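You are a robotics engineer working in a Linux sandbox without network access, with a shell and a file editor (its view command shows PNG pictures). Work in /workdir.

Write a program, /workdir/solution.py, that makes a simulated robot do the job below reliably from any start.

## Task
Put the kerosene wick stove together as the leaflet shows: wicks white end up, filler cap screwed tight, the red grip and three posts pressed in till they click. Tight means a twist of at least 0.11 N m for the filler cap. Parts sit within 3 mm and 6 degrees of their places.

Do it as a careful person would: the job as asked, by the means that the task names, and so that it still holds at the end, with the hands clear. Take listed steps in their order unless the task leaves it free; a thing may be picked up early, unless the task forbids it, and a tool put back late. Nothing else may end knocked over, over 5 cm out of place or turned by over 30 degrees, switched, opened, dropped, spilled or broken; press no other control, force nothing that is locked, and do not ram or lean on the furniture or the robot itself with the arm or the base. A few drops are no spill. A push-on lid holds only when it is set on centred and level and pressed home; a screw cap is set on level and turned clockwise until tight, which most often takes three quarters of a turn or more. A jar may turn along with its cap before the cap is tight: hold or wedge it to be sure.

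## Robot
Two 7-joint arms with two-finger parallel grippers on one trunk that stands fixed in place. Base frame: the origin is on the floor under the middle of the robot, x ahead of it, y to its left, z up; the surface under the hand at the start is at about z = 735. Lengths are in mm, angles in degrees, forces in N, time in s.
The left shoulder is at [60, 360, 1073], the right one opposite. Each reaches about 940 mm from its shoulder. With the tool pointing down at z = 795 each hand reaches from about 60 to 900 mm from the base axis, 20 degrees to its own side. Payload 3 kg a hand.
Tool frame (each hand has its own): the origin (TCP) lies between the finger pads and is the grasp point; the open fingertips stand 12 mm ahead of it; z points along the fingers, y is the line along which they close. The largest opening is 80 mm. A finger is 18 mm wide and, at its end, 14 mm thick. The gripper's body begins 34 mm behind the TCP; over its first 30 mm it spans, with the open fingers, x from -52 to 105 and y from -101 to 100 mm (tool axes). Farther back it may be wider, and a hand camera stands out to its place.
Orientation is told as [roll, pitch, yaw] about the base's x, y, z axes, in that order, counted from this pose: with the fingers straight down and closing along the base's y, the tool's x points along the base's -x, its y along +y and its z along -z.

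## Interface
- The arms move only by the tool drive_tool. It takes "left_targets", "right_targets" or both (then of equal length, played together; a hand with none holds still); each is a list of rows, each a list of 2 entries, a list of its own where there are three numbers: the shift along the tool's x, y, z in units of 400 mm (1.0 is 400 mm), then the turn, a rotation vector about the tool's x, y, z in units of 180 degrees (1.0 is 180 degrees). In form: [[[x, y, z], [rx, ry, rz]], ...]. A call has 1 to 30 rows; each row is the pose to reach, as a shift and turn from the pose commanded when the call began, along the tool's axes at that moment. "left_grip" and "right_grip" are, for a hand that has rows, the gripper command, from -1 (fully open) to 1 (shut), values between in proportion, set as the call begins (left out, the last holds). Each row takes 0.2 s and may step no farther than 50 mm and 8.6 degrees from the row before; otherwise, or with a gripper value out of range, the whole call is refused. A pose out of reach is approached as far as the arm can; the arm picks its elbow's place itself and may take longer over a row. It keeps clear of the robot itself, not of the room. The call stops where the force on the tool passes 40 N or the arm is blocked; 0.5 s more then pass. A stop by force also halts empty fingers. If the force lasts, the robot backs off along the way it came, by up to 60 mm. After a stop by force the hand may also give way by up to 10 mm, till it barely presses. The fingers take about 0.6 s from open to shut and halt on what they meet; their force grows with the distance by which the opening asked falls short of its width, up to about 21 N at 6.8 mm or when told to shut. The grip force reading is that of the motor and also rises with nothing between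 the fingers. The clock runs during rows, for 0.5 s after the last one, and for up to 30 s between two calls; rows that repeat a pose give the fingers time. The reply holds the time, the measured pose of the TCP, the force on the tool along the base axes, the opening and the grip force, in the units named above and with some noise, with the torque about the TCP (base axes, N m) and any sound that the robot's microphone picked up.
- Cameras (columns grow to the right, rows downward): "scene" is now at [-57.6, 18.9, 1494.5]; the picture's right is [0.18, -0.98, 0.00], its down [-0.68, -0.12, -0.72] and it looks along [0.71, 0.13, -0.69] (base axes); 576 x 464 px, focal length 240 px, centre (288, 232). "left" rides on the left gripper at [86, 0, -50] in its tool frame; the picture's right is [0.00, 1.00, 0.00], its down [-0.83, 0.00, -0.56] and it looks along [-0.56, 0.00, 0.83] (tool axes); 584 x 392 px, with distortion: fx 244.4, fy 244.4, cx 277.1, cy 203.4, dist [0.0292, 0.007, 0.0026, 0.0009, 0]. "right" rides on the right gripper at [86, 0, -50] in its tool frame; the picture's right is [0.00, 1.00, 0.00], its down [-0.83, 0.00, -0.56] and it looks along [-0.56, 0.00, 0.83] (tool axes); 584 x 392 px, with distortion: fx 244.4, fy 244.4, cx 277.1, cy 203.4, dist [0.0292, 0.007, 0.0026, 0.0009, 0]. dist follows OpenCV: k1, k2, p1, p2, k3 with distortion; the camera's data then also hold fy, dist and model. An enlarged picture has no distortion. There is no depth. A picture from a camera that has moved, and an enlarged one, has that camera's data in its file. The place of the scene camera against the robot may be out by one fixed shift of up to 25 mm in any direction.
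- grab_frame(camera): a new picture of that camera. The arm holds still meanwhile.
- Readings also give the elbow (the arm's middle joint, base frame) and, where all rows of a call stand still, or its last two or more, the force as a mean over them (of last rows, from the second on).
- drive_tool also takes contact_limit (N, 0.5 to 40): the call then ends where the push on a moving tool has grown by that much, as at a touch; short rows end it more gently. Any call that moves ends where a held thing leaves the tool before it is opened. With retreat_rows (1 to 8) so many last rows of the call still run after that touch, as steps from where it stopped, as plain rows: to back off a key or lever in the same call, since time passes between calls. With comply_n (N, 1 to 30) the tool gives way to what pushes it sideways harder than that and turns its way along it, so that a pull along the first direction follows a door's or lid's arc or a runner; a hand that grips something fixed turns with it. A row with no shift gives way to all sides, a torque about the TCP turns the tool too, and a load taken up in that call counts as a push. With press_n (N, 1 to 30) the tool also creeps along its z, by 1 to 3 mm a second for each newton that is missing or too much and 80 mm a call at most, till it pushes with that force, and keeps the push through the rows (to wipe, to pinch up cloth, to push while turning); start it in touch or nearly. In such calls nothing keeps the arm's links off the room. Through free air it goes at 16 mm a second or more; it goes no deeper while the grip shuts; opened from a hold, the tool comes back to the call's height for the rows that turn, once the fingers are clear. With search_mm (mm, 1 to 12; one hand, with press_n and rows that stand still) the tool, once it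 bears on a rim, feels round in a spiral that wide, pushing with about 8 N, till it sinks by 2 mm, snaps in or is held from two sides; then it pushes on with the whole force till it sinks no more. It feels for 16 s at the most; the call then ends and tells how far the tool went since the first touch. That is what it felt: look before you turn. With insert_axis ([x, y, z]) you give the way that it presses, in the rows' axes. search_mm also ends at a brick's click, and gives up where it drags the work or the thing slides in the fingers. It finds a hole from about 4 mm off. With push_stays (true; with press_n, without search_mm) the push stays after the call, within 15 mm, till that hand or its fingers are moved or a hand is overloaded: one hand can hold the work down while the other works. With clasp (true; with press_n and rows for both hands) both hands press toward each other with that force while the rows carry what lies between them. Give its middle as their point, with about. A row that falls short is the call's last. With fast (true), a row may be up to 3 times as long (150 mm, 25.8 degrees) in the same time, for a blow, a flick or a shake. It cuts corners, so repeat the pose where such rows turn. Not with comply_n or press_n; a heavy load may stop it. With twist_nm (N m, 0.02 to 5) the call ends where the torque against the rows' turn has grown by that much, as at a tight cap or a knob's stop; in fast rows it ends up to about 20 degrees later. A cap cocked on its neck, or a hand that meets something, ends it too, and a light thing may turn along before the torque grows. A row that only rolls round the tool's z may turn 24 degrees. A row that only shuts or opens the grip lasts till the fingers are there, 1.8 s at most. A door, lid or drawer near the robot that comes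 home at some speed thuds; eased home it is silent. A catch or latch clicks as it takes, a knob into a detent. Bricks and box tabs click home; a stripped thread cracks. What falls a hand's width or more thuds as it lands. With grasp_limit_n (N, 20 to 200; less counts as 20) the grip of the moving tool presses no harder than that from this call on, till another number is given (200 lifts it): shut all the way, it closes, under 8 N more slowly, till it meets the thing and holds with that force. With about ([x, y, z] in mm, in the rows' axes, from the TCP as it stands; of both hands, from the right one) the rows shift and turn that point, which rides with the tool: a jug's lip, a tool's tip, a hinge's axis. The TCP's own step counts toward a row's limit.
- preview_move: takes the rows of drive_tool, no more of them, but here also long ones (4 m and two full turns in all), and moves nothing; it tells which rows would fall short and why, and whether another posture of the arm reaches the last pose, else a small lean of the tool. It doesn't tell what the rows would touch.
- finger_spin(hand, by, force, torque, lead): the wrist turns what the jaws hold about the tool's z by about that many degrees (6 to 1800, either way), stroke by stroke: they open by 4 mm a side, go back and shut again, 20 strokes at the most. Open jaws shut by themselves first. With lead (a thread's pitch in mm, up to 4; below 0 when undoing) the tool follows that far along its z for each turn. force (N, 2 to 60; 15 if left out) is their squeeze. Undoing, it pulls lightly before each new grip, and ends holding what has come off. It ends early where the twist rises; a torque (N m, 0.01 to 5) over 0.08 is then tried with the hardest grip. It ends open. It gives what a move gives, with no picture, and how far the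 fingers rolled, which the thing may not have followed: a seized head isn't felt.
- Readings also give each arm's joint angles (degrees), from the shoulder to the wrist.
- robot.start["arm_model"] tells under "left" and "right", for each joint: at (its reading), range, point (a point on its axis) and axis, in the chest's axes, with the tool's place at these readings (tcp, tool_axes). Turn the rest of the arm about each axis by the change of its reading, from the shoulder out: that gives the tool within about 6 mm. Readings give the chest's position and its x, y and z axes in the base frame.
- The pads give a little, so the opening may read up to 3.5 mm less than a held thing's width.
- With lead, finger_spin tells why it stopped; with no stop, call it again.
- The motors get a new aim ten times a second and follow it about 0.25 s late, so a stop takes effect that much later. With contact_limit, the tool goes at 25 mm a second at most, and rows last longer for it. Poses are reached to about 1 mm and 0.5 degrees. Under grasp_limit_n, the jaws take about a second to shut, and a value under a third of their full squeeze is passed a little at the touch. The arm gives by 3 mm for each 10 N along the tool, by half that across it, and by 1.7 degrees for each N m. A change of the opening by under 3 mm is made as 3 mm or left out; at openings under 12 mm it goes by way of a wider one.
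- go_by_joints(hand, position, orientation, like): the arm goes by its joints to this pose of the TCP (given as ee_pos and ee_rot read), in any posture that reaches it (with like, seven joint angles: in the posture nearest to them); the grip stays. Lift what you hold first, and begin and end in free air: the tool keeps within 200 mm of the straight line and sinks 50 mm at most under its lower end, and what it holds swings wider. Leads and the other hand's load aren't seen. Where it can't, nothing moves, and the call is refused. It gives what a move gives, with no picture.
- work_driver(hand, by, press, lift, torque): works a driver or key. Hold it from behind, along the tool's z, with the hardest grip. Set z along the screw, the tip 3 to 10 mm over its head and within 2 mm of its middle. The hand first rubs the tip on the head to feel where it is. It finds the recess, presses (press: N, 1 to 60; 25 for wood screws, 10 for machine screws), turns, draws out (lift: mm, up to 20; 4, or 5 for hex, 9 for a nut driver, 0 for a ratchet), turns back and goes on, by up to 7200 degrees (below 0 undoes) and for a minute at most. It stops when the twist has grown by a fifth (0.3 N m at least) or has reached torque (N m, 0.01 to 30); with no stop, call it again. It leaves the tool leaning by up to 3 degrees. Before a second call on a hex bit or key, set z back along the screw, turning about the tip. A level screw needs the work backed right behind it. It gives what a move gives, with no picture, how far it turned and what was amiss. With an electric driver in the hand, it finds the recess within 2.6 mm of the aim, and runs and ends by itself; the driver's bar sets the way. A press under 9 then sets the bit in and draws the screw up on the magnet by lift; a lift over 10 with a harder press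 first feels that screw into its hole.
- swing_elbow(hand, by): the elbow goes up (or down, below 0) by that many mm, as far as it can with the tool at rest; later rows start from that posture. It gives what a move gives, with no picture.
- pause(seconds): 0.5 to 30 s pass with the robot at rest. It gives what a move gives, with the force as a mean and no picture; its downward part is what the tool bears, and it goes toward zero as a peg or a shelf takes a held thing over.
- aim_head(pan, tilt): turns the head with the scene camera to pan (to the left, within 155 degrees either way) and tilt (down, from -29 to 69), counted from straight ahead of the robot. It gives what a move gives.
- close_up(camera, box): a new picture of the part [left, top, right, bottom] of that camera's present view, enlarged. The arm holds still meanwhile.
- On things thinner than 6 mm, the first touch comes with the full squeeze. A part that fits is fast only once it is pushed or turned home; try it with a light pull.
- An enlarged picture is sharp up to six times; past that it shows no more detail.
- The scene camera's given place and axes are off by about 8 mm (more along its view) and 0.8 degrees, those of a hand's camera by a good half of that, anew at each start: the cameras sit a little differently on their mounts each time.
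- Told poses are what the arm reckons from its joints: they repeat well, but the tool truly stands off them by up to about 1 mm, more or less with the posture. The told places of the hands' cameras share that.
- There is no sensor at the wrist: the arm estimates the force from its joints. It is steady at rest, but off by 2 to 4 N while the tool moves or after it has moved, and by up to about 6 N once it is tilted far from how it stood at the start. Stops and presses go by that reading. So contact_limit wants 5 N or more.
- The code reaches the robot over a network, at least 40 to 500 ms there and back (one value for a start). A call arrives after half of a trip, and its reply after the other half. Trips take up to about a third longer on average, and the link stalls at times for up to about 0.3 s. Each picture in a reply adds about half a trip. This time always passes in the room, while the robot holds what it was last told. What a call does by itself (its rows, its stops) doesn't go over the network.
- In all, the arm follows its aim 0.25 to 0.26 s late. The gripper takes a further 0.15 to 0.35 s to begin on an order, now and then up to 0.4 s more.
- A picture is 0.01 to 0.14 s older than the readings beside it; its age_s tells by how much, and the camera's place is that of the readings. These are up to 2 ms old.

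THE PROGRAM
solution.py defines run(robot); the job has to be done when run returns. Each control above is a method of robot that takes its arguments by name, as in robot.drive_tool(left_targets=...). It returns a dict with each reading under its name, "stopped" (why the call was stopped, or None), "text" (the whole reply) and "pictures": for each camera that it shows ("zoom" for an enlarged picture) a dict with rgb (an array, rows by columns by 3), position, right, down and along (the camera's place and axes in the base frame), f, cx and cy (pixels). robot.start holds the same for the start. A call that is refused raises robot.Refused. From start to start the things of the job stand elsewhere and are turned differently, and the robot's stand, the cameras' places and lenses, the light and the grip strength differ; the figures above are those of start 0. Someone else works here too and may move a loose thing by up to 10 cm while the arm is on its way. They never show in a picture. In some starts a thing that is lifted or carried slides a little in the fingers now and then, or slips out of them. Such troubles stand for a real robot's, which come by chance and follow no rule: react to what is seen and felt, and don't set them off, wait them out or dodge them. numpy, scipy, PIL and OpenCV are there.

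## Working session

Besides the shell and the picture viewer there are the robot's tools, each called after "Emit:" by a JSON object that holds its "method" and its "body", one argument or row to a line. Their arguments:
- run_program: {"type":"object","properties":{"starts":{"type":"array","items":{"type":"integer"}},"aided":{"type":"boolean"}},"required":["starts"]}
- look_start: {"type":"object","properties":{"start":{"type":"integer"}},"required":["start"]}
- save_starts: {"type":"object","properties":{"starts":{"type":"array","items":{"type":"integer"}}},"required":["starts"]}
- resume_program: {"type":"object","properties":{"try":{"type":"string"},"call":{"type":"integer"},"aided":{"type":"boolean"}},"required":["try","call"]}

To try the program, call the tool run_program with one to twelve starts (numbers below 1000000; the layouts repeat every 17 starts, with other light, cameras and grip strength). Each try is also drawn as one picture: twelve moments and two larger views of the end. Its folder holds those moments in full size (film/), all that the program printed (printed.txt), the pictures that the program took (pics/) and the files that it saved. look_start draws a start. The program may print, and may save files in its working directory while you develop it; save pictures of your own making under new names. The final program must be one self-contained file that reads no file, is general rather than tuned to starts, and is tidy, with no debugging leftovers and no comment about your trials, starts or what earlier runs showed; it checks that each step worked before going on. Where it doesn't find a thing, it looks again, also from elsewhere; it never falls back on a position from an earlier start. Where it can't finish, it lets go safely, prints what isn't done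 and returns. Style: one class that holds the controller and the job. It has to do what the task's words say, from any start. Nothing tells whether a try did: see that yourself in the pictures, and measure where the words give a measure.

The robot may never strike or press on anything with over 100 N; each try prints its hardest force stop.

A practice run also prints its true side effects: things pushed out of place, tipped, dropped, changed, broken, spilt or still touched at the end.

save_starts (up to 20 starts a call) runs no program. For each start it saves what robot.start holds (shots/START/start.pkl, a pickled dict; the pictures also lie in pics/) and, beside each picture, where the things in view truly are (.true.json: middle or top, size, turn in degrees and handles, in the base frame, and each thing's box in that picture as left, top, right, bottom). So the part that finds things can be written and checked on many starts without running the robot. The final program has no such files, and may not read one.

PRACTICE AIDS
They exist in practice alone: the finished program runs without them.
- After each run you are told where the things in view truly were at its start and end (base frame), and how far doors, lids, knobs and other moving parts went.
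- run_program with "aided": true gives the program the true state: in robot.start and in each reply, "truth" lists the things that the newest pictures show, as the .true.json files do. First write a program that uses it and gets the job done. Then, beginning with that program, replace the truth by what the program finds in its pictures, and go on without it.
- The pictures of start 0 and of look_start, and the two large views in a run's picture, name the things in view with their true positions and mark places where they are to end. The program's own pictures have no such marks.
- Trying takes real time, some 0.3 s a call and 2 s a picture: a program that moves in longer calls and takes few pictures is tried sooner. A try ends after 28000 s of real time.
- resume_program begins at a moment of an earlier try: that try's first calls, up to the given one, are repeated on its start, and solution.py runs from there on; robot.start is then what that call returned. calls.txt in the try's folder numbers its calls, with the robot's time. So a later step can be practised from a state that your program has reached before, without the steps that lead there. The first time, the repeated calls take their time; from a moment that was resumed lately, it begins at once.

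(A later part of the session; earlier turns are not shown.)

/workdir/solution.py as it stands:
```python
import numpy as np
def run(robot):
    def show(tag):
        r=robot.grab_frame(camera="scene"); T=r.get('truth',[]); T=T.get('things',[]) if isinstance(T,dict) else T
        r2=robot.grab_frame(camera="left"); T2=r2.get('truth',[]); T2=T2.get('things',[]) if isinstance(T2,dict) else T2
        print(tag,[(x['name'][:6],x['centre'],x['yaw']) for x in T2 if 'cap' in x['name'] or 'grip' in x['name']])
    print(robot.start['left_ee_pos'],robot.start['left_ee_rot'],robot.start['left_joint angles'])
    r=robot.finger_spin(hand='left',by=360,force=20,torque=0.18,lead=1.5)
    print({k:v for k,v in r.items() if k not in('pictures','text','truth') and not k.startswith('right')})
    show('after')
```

```bash
cd /workdir && ls && wc -l src/*.py && cat dev/build.sh && cat dev/wrap.py
```

```text
__pycache__
dev
pics
runs
shots
solution.py
src
src_bak_ctx5
start0
tmp
  117 src/a_geo.py
  159 src/b_shapes.py
  393 src/c_vision.py
  272 src/d_plan.py
  750 src/e_robot.py
 1691 total
#!/bin/bash
cd /workdir; cat src/a_geo.py src/b_shapes.py src/c_vision.py src/d_plan.py src/e_robot.py > tmp/core.py
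if [ "$1" = final ]; then cp tmp/core.py solution.py; else (cat tmp/core.py dev/wrap.py; echo "DEV_STOP='$1'") > solution.py; fi
python -m py_compile solution.py && wc -l tmp/core.py; python -m pyflakes tmp/core.py 2>/dev/null
true


# ---- dev wrapper
import sys as _sys, time as _time, pickle as _pickle, traceback as _tb, os as _os, resource as _res
_sys.path.insert(0,'/workdir/dev')
cv2.setNumThreads(1)
np.set_printoptions(precision=1,suppress=True,linewidth=200)
_log=None; _B=None; _depth=[0]
def _p(*a):
    print('%5.0f %4.0f'%(_B.reply.get('time_s',0) if _B else 0,_time.process_time()),' '*_depth[0],*a,file=_log,flush=True)
def _ps(p):
    if p is None: return '-'
    return '[%.1f %.1f %.1f|t%.0f@%.0f]'%(*spot(p),angle(axis_of(p),Z),bearing(axis_of(p)))
def _ts(p,h):
    if p is None: return '-'
    return '[%.0f %.0f %.0f|t%.0f@%.0f r%.0f s%.0f]'%(*spot(p),angle(axis_of(p),-Z),bearing(axis_of(p)),roll(h,p),length(wrist(h,p)))
def _snap(b):
    f=lambda t:(t.kind,None if t.pose is None else t.pose.copy(),getattr(t,'in_hand',None))
    return dict(hand=b.hand,stove=b.stove and f(b.stove),fixtures=[f(t) for t in b.fixtures],loose=[f(t) for t in b.loose],lost=[f(t) for t in b.lost],held=b.held and f(b.held),fitted=list(b.fitted),mounts=dict(b.mounts),goal=b.goal)
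def _trace(name,before=None,after=None):
    f=getattr(StoveBuilder,name)
    def g(self,*a,**k):
        c=before and before(self,*a,**k)
        if isinstance(c,str): _p(name,c)
        _depth[0]+=1
        try: r=f(self,*a,**k)
        except Exception as e:
            if not hasattr(e,'_s'): e._s=1; _p('!!',name,repr(e))
            raise
        finally: _depth[0]-=1
        if after:
            m=after(self,r,c,*a,**k)
            if m: _p(name,m)
        return r
    setattr(StoveBuilder,name,g)
_n=[0]; _st=[]
def _call_after(s,r,c,control,**k):
    _n[0]+=1; t=s.reply['text']; known=('time_s','left_','right_','chest','head pan','left joints','right joints')
    if control=='close_up':
        _pickle.dump(dict(n=_n[0],place={h:l.place for h,l in s.lenses.items()},pic=s.reply['pictures']['zoom'],reply={k:v for k,v in s.reply.items() if k not in('pictures','text')},snap=_snap(s),where=[f.name for f in _tb.extract_stack() if f.name not in('g','run','call','picture')][-4:]),_pics); _pics.flush(); return
    x=' | '.join(l for l in t.split('\n') if not l.startswith(known) and l.strip() and not l.startswith('stopped: no'))
    x=x.replace("the force on the tool changed by as much as was asked; the commanded pose now lies on the row's line, as far along as the tool got","touch")
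    x=' | '.join(l for l in x.split(' | ') if not l.startswith('stops so far'))
    if x or control not in('drive_tool','pause') or 'press_n' in k: return '#%d %s %s %s F%s op%.1f %s'%(_n[0],control,{a:b for a,b in k.items() if a in('press_n','search_mm','by')} or '',s.reading('ee_pos'),s.reading('ft_force'),s.reading('opening'),x[:330])
_trace('call',None,_call_after)
def _delta(a,b,h=0):
    d=spot(b@rise(h))-spot(a@rise(h)); return 'd%s a%.1f'%(d,length(rotation_of(inverse(a)@b)))
_trace('refit',lambda s,t,v:(t.pose,),lambda s,r,c,t,v:'#%d %s %s %s ev%.2f/%.2f'%(_n[0],t.kind,_ps(t.pose),_delta(c[0],t.pose,t.form.height/2),*evidence(t,[v],s.things())))
_trace('refit_held',lambda s,v:(s.held.in_hand,),lambda s,r,c,v:'#%d %s %s rot%s ev%.2f/%.2f op%.1f'%(_n[0],s.held.kind,_delta(c[0],s.held.in_hand),rotation_of(s.held.in_hand@inverse(c[0])),*evidence(s.held,[v]),s.reading('opening')))
_trace('lose',lambda s,t:'%s %s'%(t.kind,_ps(t.pose)))
_trace('restore',None,lambda s,r,c,t,f,cl:'%s %s mid%s b%.2f %s'%(t.kind,_ps(f.pose),middle(f),f.belief,'HINT' if among(t,s.lost) else ''))
_trace('accept',lambda s,t,seat:'%s %s off%s'%(t.kind,seat,spot(inverse(s.stove.pose)@t.pose)-seat))
_trace('lower',None,lambda s,r,c,g:'gap %.1f err%s F%s'%(r,(spot(s.tool())-spot(g))[:2],s.reading('ft_force')))
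_trace('checked',None,lambda s,m,c,p:'#%d %s %s cost%.1f grasp%s t%.0f pick%s put%s %s'%(_n[0],m.hand,m.part.kind if hasattr(m,'part') else '',m.cost,spot(m.grasp.pose),angle(axis_of(m.grasp.pose),-Z),_ts(m.pick,m.hand),_ts(m.put,m.hand),'ASIDE' if hasattr(m,'part') and spot(m.target)[2]<BOARD+40 else ''))
_trace('calibrate',None,lambda s,r,c,t,*a:'%s views%d %s %s'%(t.kind,len(r),_ps(t.pose),np.r_[spot(s.mounts[s.hand]),10*rotation_of(s.mounts[s.hand])]))
_trace('find_landmark',None,lambda s,r,c,*a:'%s yaw%.1f'%(_ps(r.pose),bearing(r.pose[:,0])))
_trace('survey',None,lambda s,r,c:'%s'%[np.r_[spot(m),10*rotation_of(m)] for m in s.mounts.values()])
_trace('choose_goal',None,lambda s,r,c:'%s rel%s'%(r,r-spot(s.fixtures[-1].pose)))
_trace('recognise',lambda s,v,near=None,span=None:'#%d views%d near%s lost%s'%(_n[0],len(v),near,[t.kind for t in s.lost][:4]))
for _m in ('step','pick','put','fasten','travel','approach','bring_stove_near'): _trace(_m)
class _Proxy:
    def __init__(s,r): s.r=r
    def __getattr__(s,n): return getattr(s.r,n)
    def preview_move(s,**k):
        _n[0]+=1
        try: a=s.r.preview_move(**k)
        except Exception as e: _p('preview refused',e); raise
        if 'every row is in reach' not in a['text']: _p('preview',len(list(k.values())[0]),a['text'][:260].replace('\n',' | '))
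        return a
def _collect():
    from lay import lay
    k=int(_os.getcwd().split('start')[-1])%17
    _B.recognise=lambda *a:None; _B.find_lost=lambda *a:None
    _B.survey()
    for t in sorted(lay(k),key=lambda t:t['centre'][1]):
        if (t['tilt']>3 and 'stove body' not in t['name'] and any(w in t['name'] for w in('wick t','grip','sleeve'))):
            place=np.array([*t['centre'][:2],BOARD+10.])
            _B.use(min(SHOULDERS,key=lambda h:length(place-SHOULDERS[h])-120*(h==_B.hand)))
            _p('study',t['name'],t['centre'],t['tilt'])
            for heading,slant in [(-90,28),(0,28),(90,28)]: _B.look(place,heading,slant,280,130)
def run(robot):
    global _log,_B,_pics
    _log=open('log.txt','w'); _pics=open('views.pkl','wb'); t0=_time.time()
    _B=StoveBuilder(_Proxy(robot))
    if DEV_STOP:
        try: eval(DEV_STOP)
        except Exception: _p(_tb.format_exc())
    else:
        try: _B.run()
        except Exception: _p(_tb.format_exc()); print(_tb.format_exc()[-600:])
    _pickle.dump(dict(n=-1,snap=_snap(_B)),_pics); _pics.close()
    _p('END',[(k,len(v)) for k,v in _B.seats.items() if v],'real %.0f mem %d'%(_time.time()-t0,_res.getrusage(0).ru_maxrss/1024))
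def _creep():
    b=_B; room=room_of([make('bench',motion((800,100,BOARD)))]); b.hand='right'
    for hand,p,t,yaw in [('left',(760,100,960),0,0),('left',(600,0,960),20,60),('left',(820,150,960),30,-60),('right',(800,-200,960),20,90),('right',(780,60,960),35,-60),('right',(600,-300,960),0,0)]:
        if hand!=b.hand: b.glide(room,PARKED[b.hand]); b.hand=hand
        goal=motion(p)@turn(Y,-t)@turn(Z,yaw)@DOWN
        b.glide(room,goal); out=[]
        for k in range(5):
            out.append(np.r_[spot(b.tool())-spot(goal),10*length(rotation_of(inverse(goal)@b.tool()))]); b.call('pause',seconds=0.5)
        _p(hand,p,*out)
    b.glide(room,PARKED[b.hand]); b.hand='left'
    for p,t,az,yaw in [((535,25,900),40,0,-150),((676,191,950),50,-55,-60),((560,100,900),40,0,0),((600,300,950),60,30,-120)]:
        goal=motion(p)@motion(rotation=swing(-Z,polar(np.tan(np.radians(t)),az,-1)))@turn(Z,yaw)@DOWN
        try: b.glide(room,goal)
        except Exception as e: _p(e)
        _p(_ts(goal,'left'),'bend %.0f'%bend('left',goal),b.reading('joint angles'))
    b.untangle(); _p(b.reading('ee_pos'),b.reading('ee_rot'),b.reading('joint angles'),b.reply['text'][-300:])
_NAMES={'burner drum':'drum','filler cap':'filler cap','flame spreader':'spreader','narrow pierced sleeve':'narrow sleeve','pan support':'pan support','stove post':'post','wick raiser grip':'red grip','wick tube':'wick','wide pierced sleeve':'wide sleeve'}
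def _drops(quota,low=25,high=70):
    b=_B; rnd=np.random.default_rng(int(_os.getcwd().split('start')[-1])); put=b.put; rec=b.recognise; quota=dict(quota)
    def dropping(move):
        k=b.held.kind
        if quota.get(k,0)>0 and length(spot(b.tool())-spot(move.pick if move.pick is not None else move.put))<10:
            quota[k]-=1; h=rnd.uniform(low,high); _p('FORCED DROP',k,'%.0f'%h)
            b.drive(rise([h/4,h/2,h])@b.tool()); b.drive(rise([5,15,30])@b.tool(),move.grasp.opening)
            b.call('pause',seconds=1)
        put(move)
    def recognise(views,near=None,span=None):
        lost=list(b.lost); rec(views,near,span)
        for t in lost if len(lost)<4 else ():
            T=b.reply.get('truth',[]); T=T.get('things',[]) if isinstance(T,dict) else T; T=[x for x in T if _NAMES.get(x.get('name'))==t.kind]
            if T and t.pose is not None:
                x=min(T,key=lambda x:length(np.array(x.get('middle',x.get('centre',[0,0,0])))-middle(t))); _p('TRUTH',t.kind,x.get('centre'),'tilt',x.get('tilt'),'believed',middle(t),'t%.0f'%angle(axis_of(t.pose),Z),'LOST' if among(t,b.lost) else '')
    b.put=dropping; b.recognise=recognise; b.run()

_TR={}
def _watch():
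    b=_B; call=b.call
    def watching(control,**k):
        call(control,**k); T=b.reply.get('truth',[]); T=T.get('things',[]) if isinstance(T,dict) else T
        for x in T:
            c=np.array(x.get('centre',[0,0,0]),float)
            if x.get('name') in _NAMES and b.stove and length((c-spot(b.stove.pose))[:2])<95 and not b.held:
                l=carry(inverse(b.stove.pose),c[None])[0]; n=_NAMES[x['name']]
                _TR[n,int(np.argmin(length((np.array(SEATS[n])-l)[:,:2])))]=(b.reply['time_s'],x.get('centre'),x.get('tilt'),{k:v for k,v in x.items() if k not in('name','centre','tilt','size','yaw','box','foot_top_z')})
    b.call=watching; b.run()
    for k,v in sorted(_TR.items()): _p('LAST',k,v)
```

```bash
cd /workdir && cat src/e_robot.py
```

```text
# -------------------------------------------------------------------------------- the job

PARKED = {"left": motion((430, 500, 1050)) @ DOWN, "right": motion((430, -480, 1050)) @ DOWN}
TABLE_MIDDLE = np.array([850, 130, BOARD])  # where the search for the tank begins
FASTENED = ("red grip", "filler cap", "post")
TOUCH_FORCE, CLICK_FORCES = 7, (24, 30)  # N
CAP_TORQUE, CAP_PITCH = 0.18, 1.5  # N m, mm

# The tilts to search a thing in, one group after the other, and the belief that a find needs.
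# Only a find of the first group is trusted from afar.
SEARCHES = {
    "red grip": [([0], 0.48), ([0, 45, 90, 180], 0.3)],
    "filler cap": [([0], 0.44), ([0, 45, 90, 180], 0.3)],
    "spreader": [([0], 0.42), ([0, 35, 145, 180], 0.3)],
    "wick": [([0], 0.37), ([0, 20, 45, 70, 90], 0.26)],
    "post": [([0], 0.35), ([0, 8, 45, 80, 90], 0.3)],
    "pan support": [([0], 0.35), ([0], 0.28), ([180], 0.35)],
    "tank": [([0], 0.35), ([0], 0.29)], "any": [([0], 0.38), ([0, 12], 0.3), ([90], 0.5)],
}


class StoveBuilder:
    """Drives the arms and does the job.

    Every part is lost (to be searched for), loose, held or fitted. A step that goes wrong raises
    RuntimeError; the next one is planned from what is known then, away from the shunned poses of
    the tool and from the jams, which are places where the held part wouldn't go down.
    """

    def __init__(self, robot):
        self.robot, self.reply, self.heard = robot, robot.start, ""
        self.random = np.random.default_rng(0)
        self.lenses, self.mounts = {}, {}
        for hand in ("left", "right"):
            self.hand, self.mounts[hand] = hand, np.eye(4)
            lens = self.lenses[hand] = self.view_of(robot.start["pictures"][hand])
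            lens.place = inverse(self.tool()) @ lens.told
            lens.white = white_of(lens, self.reading("opening"))
        self.surveyed, self.stove, self.goal, self.held = False, None, None, None
        self.fixtures, self.loose, self.fitted, self.shunned, self.jams = [], [], [], [], []
        self.lost = [make(kind, None) for kind, seats in SEATS.items() for _ in seats]
        self.seats = {kind: list(seats) for kind, seats in SEATS.items()}

    # ---- moving

    def call(self, control, **arguments):
        self.reply = {**self.reply, **getattr(self.robot, control)(**arguments)}
        self.heard += self.reply["text"]

    def reading(self, name):
        return np.array(self.reply[f"{self.hand}_{name}"], float)

    def tool(self):
        rotation = Rotation.from_euler("xyz", self.reading("ee_rot"), degrees=True)
        return motion(self.reading("ee_pos"), rotation.as_rotvec(degrees=True)) @ DOWN

    def rows(self, poses):
        steps = inverse(self.tool()) @ poses
        turns = rotation_of(steps)
        for before, this in zip(turns, turns[1:]):
            if length(this - before) > 180:
                this -= 360 * unit(this)
        rows = np.stack([spot(steps) / 400, turns / 180], 1)
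        return {f"{self.hand}_targets": rows.tolist()}

    def drive(self, poses, opening=None, **options):
        """Runs the working hand through the poses, or till it is stopped."""
        if opening is not None:
            options[f"{self.hand}_grip"] = float(np.clip(1 - opening / 40, -1, 1))
        while len(poses):
            turned = length(rotation_of(inverse(self.tool()) @ poses[:30]))
            count = int(np.cumprod(turned < 160).sum())
            self.call("drive_tool", **self.rows(poses[:count]), **options)
            if self.held and not self.holds(self.held.grasp):
                part, self.held, self.jams = self.held, None, []
                part.pose = self.tool() @ part.in_hand
                self.lose(part)
                raise RuntimeError(f"the {part.kind} slipped out of the fingers")
            if self.reply["stopped"] or length(spot(self.tool()) - spot(poses[count - 1])) > 7:
                return
            poses = poses[count:]

    def travel(self, poses, opening=None):
        """Drives through free air and makes sure of the arrival."""
        self.drive(poses, opening)
        for _ in range(3):
            miss = inverse(self.tool()) @ poses[-1]
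            if self.reply["stopped"] or length(spot(miss)) > 25 or length(rotation_of(miss)) > 15:
                break
            if length(spot(miss)) < 3 and length(rotation_of(miss)) < 1.5:
                return
            self.call("pause", seconds=0.5)
            self.drive(paced(partial(line, self.tool(), poses[-1])))
        self.shunned.append((self.hand, poses[-1], 5))
        if self.reply["stopped"]:
            raise RuntimeError(self.reply["stopped"])
        self.untangle()
        raise RuntimeError(f"the {self.hand} arm fell short")

    def untangle(self):
        """Lifts the hand high, and parks the arm by its joints, in its first posture."""
        for _ in range(12):
            if (low := spot(PARKED[self.hand])[2] - spot(self.tool())[2]) > 10:
                self.drive(rise(np.linspace(0, low, 12)[1:]) @ self.tool())
        self.call("go_by_joints", hand=self.hand, position=spot(PARKED[self.hand]).tolist(),
                  orientation=[0, 0, 0], like=self.robot.start[f"{self.hand}_joint angles"])

    def set_fingers(self, opening):
        self.drive(self.tool()[None], opening)

    def holds(self, grasp):
        width = grasp.width
        return max(width - 4.5, 0.45 * width) < self.reading("opening") < width + 3

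    def load(self):
        return carry(self.held.in_hand, self.held.form.hull) if self.held else np.zeros((1, 3))

    def above(self, room, pose, opening, least=0):
        """The pose raised till the hand is clear of all around it, and by the least given."""
        height = safe_height(room, self.hand, pose[None], opening, self.load())[0]
        return rise(max(height - spot(pose)[2], least)) @ pose

    def glide(self, room, goal, opening=None):
        """Goes up, across and down to the goal, no higher than the room asks for."""
        start, widths = self.tool(), {int(self.reading("opening")), int(opening or 0)} - {0}
        way = sweep(self.hand, start, goal, np.linspace(0, 1, 120))
        floor = max(safe_height(room, self.hand, way, w, self.load()).max() for w in widths or [0])
        across = partial(sweep, self.hand, start, goal, floor=floor)
        first, last = across(np.array([0.0, 1.0]))
        if spot(first)[2] > spot(start)[2] + 3:
            self.travel(paced(partial(line, start, first), 25))
        self.travel(np.concatenate([paced(across), paced(partial(line, last, goal))]), opening)

    def lower(self, goal):
        """Goes straight down to the goal or a touch; tells how far above the goal that ended."""
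        top = rise(spot(self.tool())[2] - spot(goal)[2]) @ goal
        miss = inverse(self.tool()) @ top
        if length(spot(miss)) > 2 or length(rotation_of(miss)) > 1:
            self.travel(paced(partial(line, self.tool(), top)))
        for _ in range(2):
            gap = spot(self.tool())[2] - spot(goal)[2]
            heights = np.r_[np.arange(0, 18, 3), np.arange(18, 400, 10)]
            way = rise(heights[heights < max(gap - 2, 1)][::-1]) @ goal
            self.drive(way, contact_limit=TOUCH_FORCE)
            gap = spot(self.tool())[2] - spot(goal)[2]
            if gap < 4 or self.reading("ft_force")[2] > 5:
                break
        return gap

    def press(self, force, **options):
        down = -self.tool()[2, :3]
        self.drive(np.array([self.tool()] * 8), press_n=force, insert_axis=down.tolist(), **options)

    def use(self, hand):
        """Makes this the working hand, with the other one out of its way."""
        if hand != self.hand:
            self.park()
            self.hand = hand

    def park(self):
        if length(spot(self.tool()) - spot(PARKED[self.hand])) > 10:
            self.glide(self.room(), PARKED[self.hand])

    # ---- seeing

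    def things(self):
        return [thing for thing in [self.stove, *self.fixtures, *self.loose]
                if thing and not among(thing, self.lost)]

    def board_middle(self):
        return spot(self.fixtures[-1].pose)

    def room(self, without=(), plus=()):
        """The height maps of what is known. A lost part might stand anywhere."""
        room = room_of([thing for thing in self.things() if not among(thing, without)] + [*plus])
        if self.lost:
            tallest = BOARD + max(thing.form.height for thing in self.lost)
            room = {margin: np.maximum(heights, tallest) for margin, heights in room.items()}
        return room

    def lose(self, thing):
        self.loose = [part for part in self.loose if part is not thing]
        self.lost.append(thing)

    def view_of(self, picture, white=1):
        axes = Rotation.from_matrix(np.c_[picture["right"], picture["down"], picture["along"]])
        image = cv2.GaussianBlur(np.float32(picture["rgb"]) / white, (0, 0), 0.7)
        return SimpleNamespace(
            hand=self.hand, told=motion(picture["position"], axes.as_rotvec(degrees=True)),
            focal=float(picture["f"]), centre=np.float32([picture["cx"], picture["cy"]]) - 0.5,
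            image=image, field=edge_field(image), brightness=np.median(image[..., 1]),
            range=np.pad(np.full(np.subtract(image.shape[:2], 6), 1500, np.float32), 3))

    def picture(self, target=None, half=None):
        """A view from the working hand: all of it, or a half width (mm) round a target."""
        lens, tool = self.lenses[self.hand], self.tool()
        size = np.array(lens.range.shape[::-1]) / 2
        centre, halves = size, size - 0.5
        if half:
            local = carry(inverse(tool @ lens.place), target[None])[0]
            halves = halves * min(half * lens.focal / local[2] / size[0], 1)
            centre = np.clip(pixels(lens, local), halves + 0.1, 2 * size - halves - 0.1)
        corners = np.r_[centre - halves, centre + halves]
        self.call("close_up", camera=self.hand, box=corners.tolist())
        view = self.view_of(self.reply["pictures"]["zoom"], lens.white)
        view.told[:3, 3] = spot(tool @ lens.place)
        view.camera = view.told @ self.mounts[self.hand]
        for points in (part for side in (1, -1) for part in finger(self.reading("opening"), side)):
            view = masked(view, carry(tool, points))
        return view

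    def past_load(self, view):
        """The view without what the held part covers."""
        if not self.held:
            return view
        self.held.pose = self.tool() @ self.held.in_hand
        if self.held.kind == "pan support":
            return hide(view, [self.held])
        return masked(view, carry(self.held.pose, self.held.form.hull))

    def look(self, target, heading, slant, distance, half=None):
        """Pictures a target from about that distance, looking that way, that far off the vertical.

        Gives a list of one view, or of none if the hand can't get to any such place.
        """
        room, opening = self.room(), self.reading("opening") if self.held else 80
        yaw, pitch, off, scale = grid(range(0, 360, 10), range(-30, 31, 10), (-8, 4, 16),
                                      (0.85, 1, 1.2, 1.5)).T
        poses = turn(Z, yaw) @ turn(Y, pitch) @ DOWN
        cameras = poses @ self.lenses[self.hand].place
        sights = axis_of(cameras @ turn(X, off))
        poses = motion(target - sights * (distance * scale)[:, None] - spot(cameras)) @ poses
        costs = (angle(sights, polar(np.tan(np.radians(slant)), heading, -1)) + np.abs(pitch) / 5
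                 + np.abs(off - 4) / 5 + 40 * np.abs(scale - 1))
        fit = ((length(wrist(self.hand, poses)) < REACH - 8) & (bend(self.hand, poses) > 15)
               & (np.abs(roll(self.hand, poses)) < 145))
        for some in np.array_split(poses[fit][np.argsort(costs[fit])[:1600]], 8):
            heights = safe_height(room, self.hand, some, int(opening), self.load())
            for pose in some[heights < spot(some)[:, 2]][:9:3]:
                if self.in_reach([pose]):
                    self.glide(room, pose, None if self.held else opening)
                    return [self.past_load(self.picture(target, half))]
        return []

    def in_reach(self, stops):
        """Asks the robot whether the working hand can pass through these poses in turn."""
        stops = [self.tool(), *stops]
        poses = [sweep(self.hand, a, b, np.arange(1, 5) / 4) for a, b in zip(stops, stops[1:])]
        try:
            answer = self.robot.preview_move(**self.rows(np.concatenate(poses)))
        except self.robot.Refused:
            return False
        return "fall short" not in answer["text"]

    def calibrate(self, thing, target, viewpoints):
        """Finds how the working hand's camera truly sits, from views all round a known thing."""
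        views, first = [], []
        for view in (view for where in viewpoints for view in self.look(target, *where)):
            if seen := locate(thing.kind, thing.pose, view, [(22, 2, [0])]):
                views.append(view)
                first.append((0, view, match(seen, view, [], 0.8)))
        if len(views) < 3:
            raise RuntimeError(f"the {thing.kind} can't be seen well")
        adjust([thing], [standing(thing, 20)], views, [], (0.8, 1.2, 0.9, 0.8), self.mounts, first)
        return views

    def find_landmark(self, kind, hand, expected, stages):
        """Finds the tank or the racks roughly."""
        self.use(hand)
        for aside, heading in ((0, 0), (120, 0), (-120, 0), (0, 40), (0, -40)):
            for view in self.look(expected + aside * Y, heading, 30, 400):
                if thing := locate(kind, motion(expected), view, stages):
                    return make(kind, motion([*spot(thing.pose)[:2], BOARD])
                                @ turn(Z, bearing(thing.pose[:, 0])))
        raise RuntimeError(f"the {kind} can't be found")

    def survey(self):
        """Calibrates both cameras and looks over all that is on the table."""
        self.stove = tank = self.find_landmark("tank", "left", TABLE_MIDDLE,
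                                               [(250, 4, [0]), (4, 2, range(0, 360, 3))])
        self.fixtures = [make("bench", motion(spot(tank.pose) - 62 * X))]
        views = self.calibrate(tank, spot(tank.pose) + 60 * Z, [
            (0, 35, 340, 170), (0, 35, 210, 150), (-80, 30, 260, 150), (80, 30, 260, 150),
            (-160, 15, 240, 150)])
        views += self.sweep_bench(["left"], 0, 20)
        racks = self.find_landmark("racks", "right", self.board_middle() + RACKS, [(120, 2.5, [0])])
        views += self.calibrate(racks, spot(racks.pose) + (20, 0, 15), [
            (0, 10, 330, 260), (0, 35, 240, 260), (-85, 22, 270, 260), (85, 22, 270, 260),
            (170, 15, 280, 260)])
        self.fixtures = [racks, make("bench", racks.pose @ motion(-RACKS))]
        for heading, slant, distance in ((50, 35, 340), (70, 40, 220)):
            views += self.look(spot(tank.pose) + 60 * Z, heading, slant, distance, 160)
< truncated lines 295-446 >
...ove = self.plan(self.room(without), parts, grasps_for(kind),
                         self.seat_poses(kind, self.stove.pose))
        if move and move.cost < 11 and not self.jams:
            return move
        budget = 60 if self.held else move.cost - 8 if move else 29
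        return self.plan_aside(parts, self.stove.pose, (), without, budget) or move

    def plan_lay(self, parts, without=()):
        """The best move that lays a fallen part down where it is easier to take."""
        parts = [part for part in parts if self.held or not is_upright(part)]
        return parts and self.plan_aside(parts, self.stove.pose, (), without, lying=True)

    def plan_clearing(self, planner, parts):
        """Plans to set aside a thing that is in the way of the move that a planner would make."""
        others = [part for part in self.loose if not among(part, parts) and not self.held]
        others.sort(key=lambda other: min(gap_between(other, t) for t in [self.stove, *parts]))
        groups = [[other] for other in others[:4]]
        groups += [others[:count] for count in (2, 3, 5, len(others)) if len(others) > 1]
        for group in groups:
            if wish := planner(parts, group):
                ends, opening = np.array([wish.pick, wish.put]), wish.grasp.opening
                hand = carry(ends, np.vstack([fingers(opening), BODY])).reshape(-1, 3)
                blocking = [other for other in group if np.isinf(
                    tool_costs(room_of([other]), wish.hand, ends, opening)).any()]
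                for other in blocking or group[:1]:
                    low = hand[hand[:, 2] < BOARD + other.form.height + 30]
                    ghost = make("hand", np.eye(4), piece([], low))
                    if move := self.plan_aside([other], self.stove.pose, [ghost]):
                        return move
        return None

    def plan_next(self, kind):
        """Plans the next move of a part of this kind, or of a thing that is in its way."""
        parts = [self.held] if self.held else [part for part in self.loose if part.kind == kind]
        fallen = [part for part in parts if not is_upright(part)]
        move = (fallen and self.plan_move(fallen) or self.plan_move(parts)
                or self.plan_clearing(self.plan_move, parts)
                or self.plan_lay(parts) or self.plan_clearing(self.plan_lay, parts))
        if not move:
            self.shunned = []
            if not self.held:
                self.lose(parts[0])
            raise RuntimeError(f"there is no way to get the {kind} to its place")
        return move

    def checked(self, planner):
        """Asks the planner till the robot agrees that the arm can follow the move."""
        for _ in range(25):
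            move = planner()
            if not move:
                break
            self.use(move.hand)
            ends = [pose for pose in (move.pick, move.put) if pose is not None]
            stops = [stop for pose in ends for stop in (rise(60) @ pose, pose, rise(60) @ pose)]
            if self.in_reach(stops[:-1]):
                return move
            failed = ends[-1] if self.in_reach(stops[:2]) else ends[0]
            self.shunned.append((move.hand, failed, 15))
        raise RuntimeError("no move is within reach")

    # ---- working

    def check_room(self, view, pose, opening):
        """Makes sure that nothing in a view has moved, and that the hand fits at a pose."""
        self.check_loose([view])
        if self.lost:
            raise RuntimeError(f"the {self.lost[0].kind} has moved")
        if not np.isfinite(tool_costs(self.room(), self.hand, pose[None], opening, slack=True)[0]):
            raise RuntimeError("there is no room for the hand")

    def approach(self, thing, pose, opening):
        """Looks at a thing from over a pose of the tool, corrects the pose and goes down to it."""
        room = self.room()
        self.glide(room, self.above(room, pose, opening, 45), opening)
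        view = self.picture()
        pose = self.refit(thing, view) @ pose
        self.check_room(view, pose, opening)
        if self.lower(pose) > 2.5:
            self.shunned.append((self.hand, pose, 5))
            raise RuntimeError(f"the hand met something at the {thing.kind}")
        return pose

    def leave(self, opening):
        """Lets go, rises and looks back."""
        self.held, self.jams = None, []
        self.set_fingers(opening)
        clear = self.above(self.room(), self.tool(), opening, 45)
        self.travel(paced(partial(line, self.tool(), clear), 20))
        return self.picture()

    def pick(self, move):
        part, opening = move.part, move.grasp.opening
        pose = self.approach(part, move.pick, opening)
        miss = spot(inverse(self.tool()) @ pose) * (1, 0, 1)
        self.set_fingers(0)
        if not self.holds(move.grasp):
            self.set_fingers(opening)
            self.shunned.append((self.hand, pose, 5))
            self.lose(part)
            raise RuntimeError(f"the fingers missed the {part.kind}")
        part.grasp, part.in_hand = move.grasp, motion(miss) @ inverse(move.grasp.pose)
        self.held, self.loose = part, [other for other in self.loose if other is not part]

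    def put(self, move):
        """Sets the held part into its seat or on the board, and looks whether it stays there."""
        part, opening, room, target = self.held, move.grasp.opening, self.room(), move.target
        to_seat = on_stove(target)
        self.glide(room, self.above(room, target @ inverse(part.in_hand), opening))
        view = self.picture()
        self.refit_held(view)
        view = self.past_load(view)
        if to_seat:
            target = self.refit(self.stove, view) @ target
        pose = target @ inverse(part.in_hand)
        self.check_room(view, pose, opening)
        pose = rise(max(-headroom(room[1], pose, fingers(move.grasp.width)), 0)) @ pose
        self.heard, jam = "", make(part.kind, target)
        jam.gap = self.lower(rise(-1.5) @ pose) - 1.5
        if jam.gap > 4.5 and to_seat:
            self.press(8, search_mm=4)
            jam.gap = spot(self.tool())[2] - spot(pose)[2]
        # A touch that comes as early as it did elsewhere shows that the part slid in the fingers.
        if jam.gap > 4.5 and (to_seat or all(abs(jam.gap - other.gap) > 3 for other in self.jams)):
            self.jams.append(jam)
            self.shunned.append((self.hand, pose, 4))
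            raise RuntimeError(f"the {part.kind} doesn't go down")
        part.pose, part.fast = target, "snap" in self.heard
        self.loose.append(part)
        view = self.leave(opening)
        if to_seat:
            part.pose = self.refit(self.stove, view) @ target
        self.check_loose([view])
        if among(part, self.loose):
            self.refit(part, view)

    def seat_under(self, part):
        """The open seat that a part sits in, if any."""
        local = inverse(self.stove.pose) @ part.pose
        foot = spot(local @ rise(part.form.height / 3)) - part.form.height / 3 * Z
        turned = abs(wrap(3 * bearing(local[:, 0]))) / 3 if part.form.period else 0
        for seat in self.seats[part.kind] if angle(axis_of(local), Z) + turned < 6 else ():
            if length((foot - seat)[:2]) < 2.8 and abs(foot[2] - seat[2]) < 4.8:
                return seat
        return None

    def accept(self, part, seat):
        """From now on the part counts as a piece of the stove."""
        self.seats[part.kind] = [other for other in self.seats[part.kind] if other is not seat]
        self.loose = [other for other in self.loose if other is not part]
        if part.kind == "filler cap":
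            seat = seat - 4.5 * Z
        elif part.kind not in FASTENED:
            seat = np.r_[carry(inverse(self.stove.pose), middle(part)[None])[0, :2], seat[2]]
        self.fitted.append((part.kind, seat))
        self.stove.form = joined(self.stove.form, part.form, seat)

    def fasten(self, part, seat):
        """Screws the cap tight, or presses the grip or a post in till it clicks."""
        room, poses = self.room(), spun(part.form, self.stove.pose @ motion(seat))
        move = self.checked(lambda: cheapest(room, SHOULDERS, fastening_grasps(part.kind), None,
                                             poses, self.shunned))
        pose = self.approach(self.stove, move.put, move.grasp.opening)
        self.heard = ""
        if part.kind == "filler cap":
            for by in (720, 360, 360, 360, 360):
                self.call("finger_spin", hand=self.hand, by=by, force=20, torque=CAP_TORQUE,
                          lead=CAP_PITCH)
                part.fast = "rose to the torque" in self.heard
                if part.fast:
                    break
                sunk = spot(pose)[2] - spot(self.tool())[2]
                self.drive(rise([max(sunk - 3.2, 0)]) @ self.tool())
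        else:
            self.set_fingers(0)
            for force in CLICK_FORCES:
                if "snap" not in self.heard:
                    self.press(force)
            part.fast = "snap" in self.heard
        if part.kind == "red grip":
            self.drive(rise([6]) @ self.tool())
        view = self.leave(max(move.grasp.opening, int(self.reading("opening"))))
        if not part.fast:
            raise RuntimeError(f"the {part.kind} isn't fast")
        self.accept(part, seat)
        self.refit(self.stove, view)

    def choose_goal(self):
        """A place on the board for the stove that both arms reach, with little in the way."""
        racks, bench = self.fixtures
        places = carry(bench.pose, grid(range(-58, 63, 6), range(-48, 49, 8), [0]))
        far = {hand: length((places - shoulder)[:, :2]) for hand, shoulder in SHOULDERS.items()}
        costs = (0.4 * np.maximum(far["left"] - 690, 0) + 3 * np.maximum(far["left"] - 760, 0)
                 + 0.25 * np.maximum(far["right"] - 750, 0)
                 + 0.03 * length(places - spot(self.stove.pose)))
        for k, place in enumerate(places):
            costs[k] += 1000 * (self.gap_to_track(racks, place) < 6)
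            for part in self.loose:
                gap = self.gap_to_track(part, place)
                costs[k] += (4 + part.form.radius / 4) * (gap < 10) + 2 * ramp(gap, 30, 10)
        return places[np.argmin(costs)]

    def gap_to_track(self, thing, goal):
        """How near the stove comes to a thing when it slides to the goal."""
        track = np.linspace(spot(self.stove.pose), goal, 12)[2:, None, :2]
        return length(carry(thing.pose, thing.form.hull)[:, :2] - track).min() - 106

    def bring_stove_near(self):
        """Moves one thing out of the stove's way or, if there is none, slides it to its goal."""
        shift = self.goal - spot(self.stove.pose)
        in_way = [part for part in self.loose if self.gap_to_track(part, self.goal) < 10]
        if in_way or self.held:
            ghosts = [make("tank", motion(share * shift) @ self.stove.pose) for share in (0.5, 1)]
            parts = [self.held] if self.held else in_way
            self.carry_out(self.checked(lambda: next(filter(None, (
                self.plan_aside([part], ghosts[-1].pose, ghosts) for part in parts)), None)))
            return
        kind, offset = next((fit for fit in self.fitted if fit[0] == "filler cap"),
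                            ("neck", NECK + 49 * Z))
        passing = [make(part.kind, motion(-share * shift) @ part.pose)
                   for part in self.loose for share in np.arange(1, 7) / 6 if part.form.height > 60]
        room, poses = self.room(plus=passing), spun(SHAPES[kind], self.stove.pose @ motion(offset))
        move = self.checked(lambda: cheapest(room, SHOULDERS, grasps_for(kind), None, poses,
                                             self.shunned))
        self.approach(self.stove, move.put, move.grasp.opening)
        self.set_fingers(0)
        start = self.tool()
        if self.holds(move.grasp):
            self.drive(paced(partial(line, start, motion(shift) @ start), 12), contact_limit=20)
            slid = (spot(self.tool()) - spot(start)) * (1, 1, 0)
            self.stove.pose = motion(slid) @ self.stove.pose
        self.refit(self.stove, self.leave(move.grasp.opening))
        if length(self.goal - spot(self.stove.pose)) > 30:
            raise RuntimeError("the stove doesn't slide")

    def carry_out(self, move):
        if not self.held:
            self.pick(move)
        self.put(move)

    def advance(self, kind):
        """Makes fast a part of this kind that sits in its seat, or else brings one nearer to it."""
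        for part in [part for part in self.loose if part.kind == kind]:
            seat = self.seat_under(part)
            if seat is not None:
                if kind in FASTENED and not part.fast:
                    self.fasten(part, seat)
                else:
                    self.accept(part, seat)
                self.shunned = []
                return
        if length(self.goal - spot(self.stove.pose)) > 30:
            self.bring_stove_near()
        else:
            self.carry_out(self.checked(lambda: self.plan_next(kind)))

    def step(self, kind):
        """Does the next thing that is needed to fit the parts of a kind."""
        if not self.surveyed:
            self.survey()
        elif self.lost:
            self.find_lost()
        elif self.goal is None:
            self.goal = self.choose_goal()
        else:
            self.advance(kind)

    def assemble(self):
        for kind, seats in SEATS.items():
            trouble = f"the {kind} doesn't get to its place"
            for _ in range(24 + 6 * len(seats)):
                if self.seats[kind]:
                    try:
                        self.step(kind)
                    except (RuntimeError, ValueError, self.robot.Refused) as setback:
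                        trouble = setback
            if self.seats[kind]:
                raise RuntimeError(trouble)

    def let_go(self):
        """Sets down whatever is still in the hand, and takes both hands away."""
        self.lost = []
        if self.held:
            with suppress(Exception):
                self.put(self.checked(lambda: self.plan_aside([self.held], self.stove.pose)))
        if self.held:
            with suppress(Exception):
                self.lower(rise(TABLE - spot(self.tool())[2]) @ self.tool())
                self.leave(self.held.grasp.opening)
        for hand in sorted(SHOULDERS, key=lambda other: other != self.hand):
            self.hand = hand
            with suppress(Exception):
                self.park()

    def run(self):
        try:
            self.assemble()
            print("The stove is put together.")
        except Exception as trouble:
            missing = [f"{len(seats)} x {kind}" for kind, seats in self.seats.items() if seats]
            print(f"Stopped: {trouble}. Not fitted: {', '.join(missing)}.")
        self.let_go()


def run(robot):
    StoveBuilder(robot).run()
```

```bash
cd /workdir && sed -n 290,450p src/e_robot.py
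```

```text
            (0, 10, 330, 260), (0, 35, 240, 260), (-85, 22, 270, 260), (85, 22, 270, 260),
            (170, 15, 280, 260)])
        self.fixtures = [racks, make("bench", racks.pose @ motion(-RACKS))]
        for heading, slant, distance in ((50, 35, 340), (70, 40, 220)):
            views += self.look(spot(tank.pose) + 60 * Z, heading, slant, distance, 160)
        views += self.sweep_bench(["right"], 0, 20)
        for reaches in ((2.5, 1.5, 1), (1.5, 1)):
            things = [tank, racks, *self.loose]
            adjust(things, [standing(t, 5) for t in things], views, things, reaches, self.mounts)
            self.fixtures[1].pose = racks.pose @ motion(-RACKS)
            self.recognise(views)
        self.surveyed = True

    def sweep_bench(self, hands, heading, slant):
        views = []
        for hand in [self.hand] if self.held else hands:
            self.use(hand)
            for y in (360, 200, 40) if hand == "left" else (-90, -240, -390):
                views += self.look(self.board_middle() + (-50, y, 0), heading, slant, 340)
        return views

    def find_lost(self):
        """Looks for a lost thing: closely where it was last seen, then wider, then everywhere."""
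        thing, hands = self.lost[0], sorted(SHOULDERS, key=lambda hand: hand != self.hand)
        attempt, stage = divmod(thing.searches, 3)
        thing.searches += 1
        if attempt > 3:
            raise LookupError(f"the {thing.kind} can't be found")
        if thing.pose is None or stage == 2:
            thing.searches = 3 * attempt + 3
            views = self.sweep_bench(hands, *[(50, 25), (-50, 25), (0, 5), (0, 40)][attempt])
            self.check_loose(views)
            self.recognise(views)
            return
        place, views = np.array([*middle(thing)[:2], BOARD + 15]), []
        if not self.held:
            near, far = (length(place - SHOULDERS[hand]) for hand in hands)
            self.use(hands[int(near > far + 120)])
        sides = [(-90, 28), (0, 25), (90, 28)] if stage == 0 else [(130, 20), (0, 5), (-130, 20)]
        for heading, slant in sides:
            views += self.look(place, heading + 25 * attempt, slant, 280, 190 + 150 * stage)
        self.check_loose(views)
        self.recognise(views, place, 140 + 100 * stage)

    def recognise(self, views, near=None, span=None):
        """Searches the views for the lost things, within a span of a place or all over the table.

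        What seems to lie or lean in a search all over stays lost till it was seen from nearby.
        """
        views = [hide(view, [t for t in self.things() if t.kind != "bench"]) for view in views]
        centre, halves = self.board_middle() - 20 * X, (215, 560)
        if span:
            centre, halves = near, (span, span)
        wanted = [thing for thing in self.lost if not span or thing.pose is None
                  or length((middle(thing) - near)[:2]) < span]
        seen = list(self.loose)
        for kind in sorted({thing.kind for thing in wanted}, key=lambda k: -len(SHAPES[k].skin)):
            missing = [thing for thing in wanted if thing.kind == kind]
            form = missing[0].form
            ground = ground_of(self.things(), centre, halves, min(3 + form.radius / 20, 5))
            ground.points = ground.points[ground.points[:, 0] < self.board_middle()[0] + 158]
            for rank, (tilts, least) in enumerate(SEARCHES.get(kind, SEARCHES["any"])):
                count = None
                while missing and len(missing) != count:
                    count = len(missing)
                    for found in candidates(missing[0], ground, tilts, views, count, self.random):
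                        if missing and found.belief > least and not any(
                                overlap(found, other) for other in seen):
                            missing.sort(key=lambda thing: thing.pose is not None
                                         and -length(middle(thing) - middle(found)))
                            upright = angle(axis_of(found.pose), Z) < 1
                            self.restore(missing.pop(), found, span or upright and rank == 0)
                            seen.append(found)
                            views = [hide(view, [found]) for view in views]

    def restore(self, thing, found, sure):
        thing.pose = found.pose
        if sure:
            thing.searches, self.lost = 0, [other for other in self.lost if other is not thing]
            if thing is not self.stove:
                self.loose.append(thing)

    def check_loose(self, views):
        """Notices loose parts that are no longer where they were."""
        for part in self.loose if views else ():
            nearest = min(length(middle(part) - spot(view.camera)) for view in views)
            share, seen = evidence(part, views, self.things(), 1.2 + nearest / 90)
            if seen > 0.5 and share < 0.27:
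                self.lose(part)

    def refit(self, thing, view):
        """Corrects a thing's pose from a close view, unless it is hidden; tells the correction."""
        before, others = thing.pose, self.things()
        if thing is self.stove:
            adjust([thing], [standing(thing, 3, 0.4)], [view], others, (3, 1.5, 0.8))
            thing.pose = jolted(thing, view, others, np.r_[spot(self.tool())[:2], BOARD + 60])
        else:
            lean = 3 if on_stove(thing.pose) else 0.4
            known = doubt(thing, (2, 2, 0.3), (lean, lean, 8))
            adjust([thing], [known], [view], others, (3, 1.5, 0.8))
        share, seen = evidence(thing, [view], others)
        hidden = seen < min(0.25, 30 / len(thing.form.edges))
        if hidden or share < 0.3:
            thing.pose = before
        if share < 0.3 and not hidden:
            self.shunned.append((self.hand, self.tool(), 3))
            self.lose(thing)
            raise RuntimeError(f"the {thing.kind} isn't where it was expected")
        return thing.pose @ inverse(before)

    def refit_held(self, view):
        """Finds out how the part sits between the fingers now."""
        part, tool = self.held, self.tool()
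        part.pose = tool @ part.in_hand
        known = doubt(part, (0.7, 0.5, 0.7), (0.7, 4 if self.jams else 1, 0.7), tool)
        adjust([part], [known], [view], [], (2.5, 1.2, 0.7))
        part.in_hand = inverse(tool) @ part.pose

    # ---- planning

    def seat_poses(self, kind, stove):
        poses = stove @ motion(self.seats[kind])
        return np.concatenate([spun(SHAPES[kind], pose) for pose in poses])

    def plan(self, room, parts, grasps, targets, extra=0.0, budget=60.0):
        """The best move of one of the parts, or of the held one, to one of the target poses."""
        if self.held:
            grasps = [grasp_at(inverse(self.held.in_hand), self.held.grasp.width)]
            hands, sources, owners = [self.hand], None, parts
        else:
            sources = [spun(part.form, part.pose) for part in parts]
            owners = [part for part, poses in zip(parts, sources) for _ in poses]
            hands, sources = SHOULDERS, np.concatenate(sources)
        move = cheapest(room, hands, grasps, sources, targets, self.shunned, extra, budget)
        if move:
            move.part = owners[move.source]
        return move

    def plan_aside(self, parts, stove, ghosts=(), without=(), budget=60.0, lying=False):
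        """The best move to a free spot from which the part can get to its seat later on."""
        kind, room = parts[0].kind, self.room(without, [*ghosts, *self.jams])
        spots = [spun(parts[0].form, pose)
                 for pose in (lying_poses if lying else standing_poses)(room, parts[0])]
        if not spots:
            return None
        seats, grasps = self.seat_poses(kind, stove), grasps_for(kind)
        onward = [cheapest(room, SHOULDERS, grasps, poses, seats, [], budget=20 + 6 * lying)
                  for poses in spots]
        extra = np.array([(move.cost if move else 30) + rank / len(spots)
                          for rank, move in enumerate(onward) for _ in spots[rank]])
        return self.plan(self.room(without), parts, crosswise_grasps(kind) if lying else grasps,
                         np.concatenate(spots), extra, budget)

    def plan_move(self, parts, without=()):
        """The best move that takes one of the parts to a seat, at once or by way of a free spot."""
        kind = parts[0].kind
        move = self.plan(self.room(without), parts, grasps_for(kind),
                         self.seat_poses(kind, self.stove.pose))
        if move and move.cost < 11 and not self.jams:
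            return move
        budget = 60 if self.held else move.cost - 8 if move else 29
```

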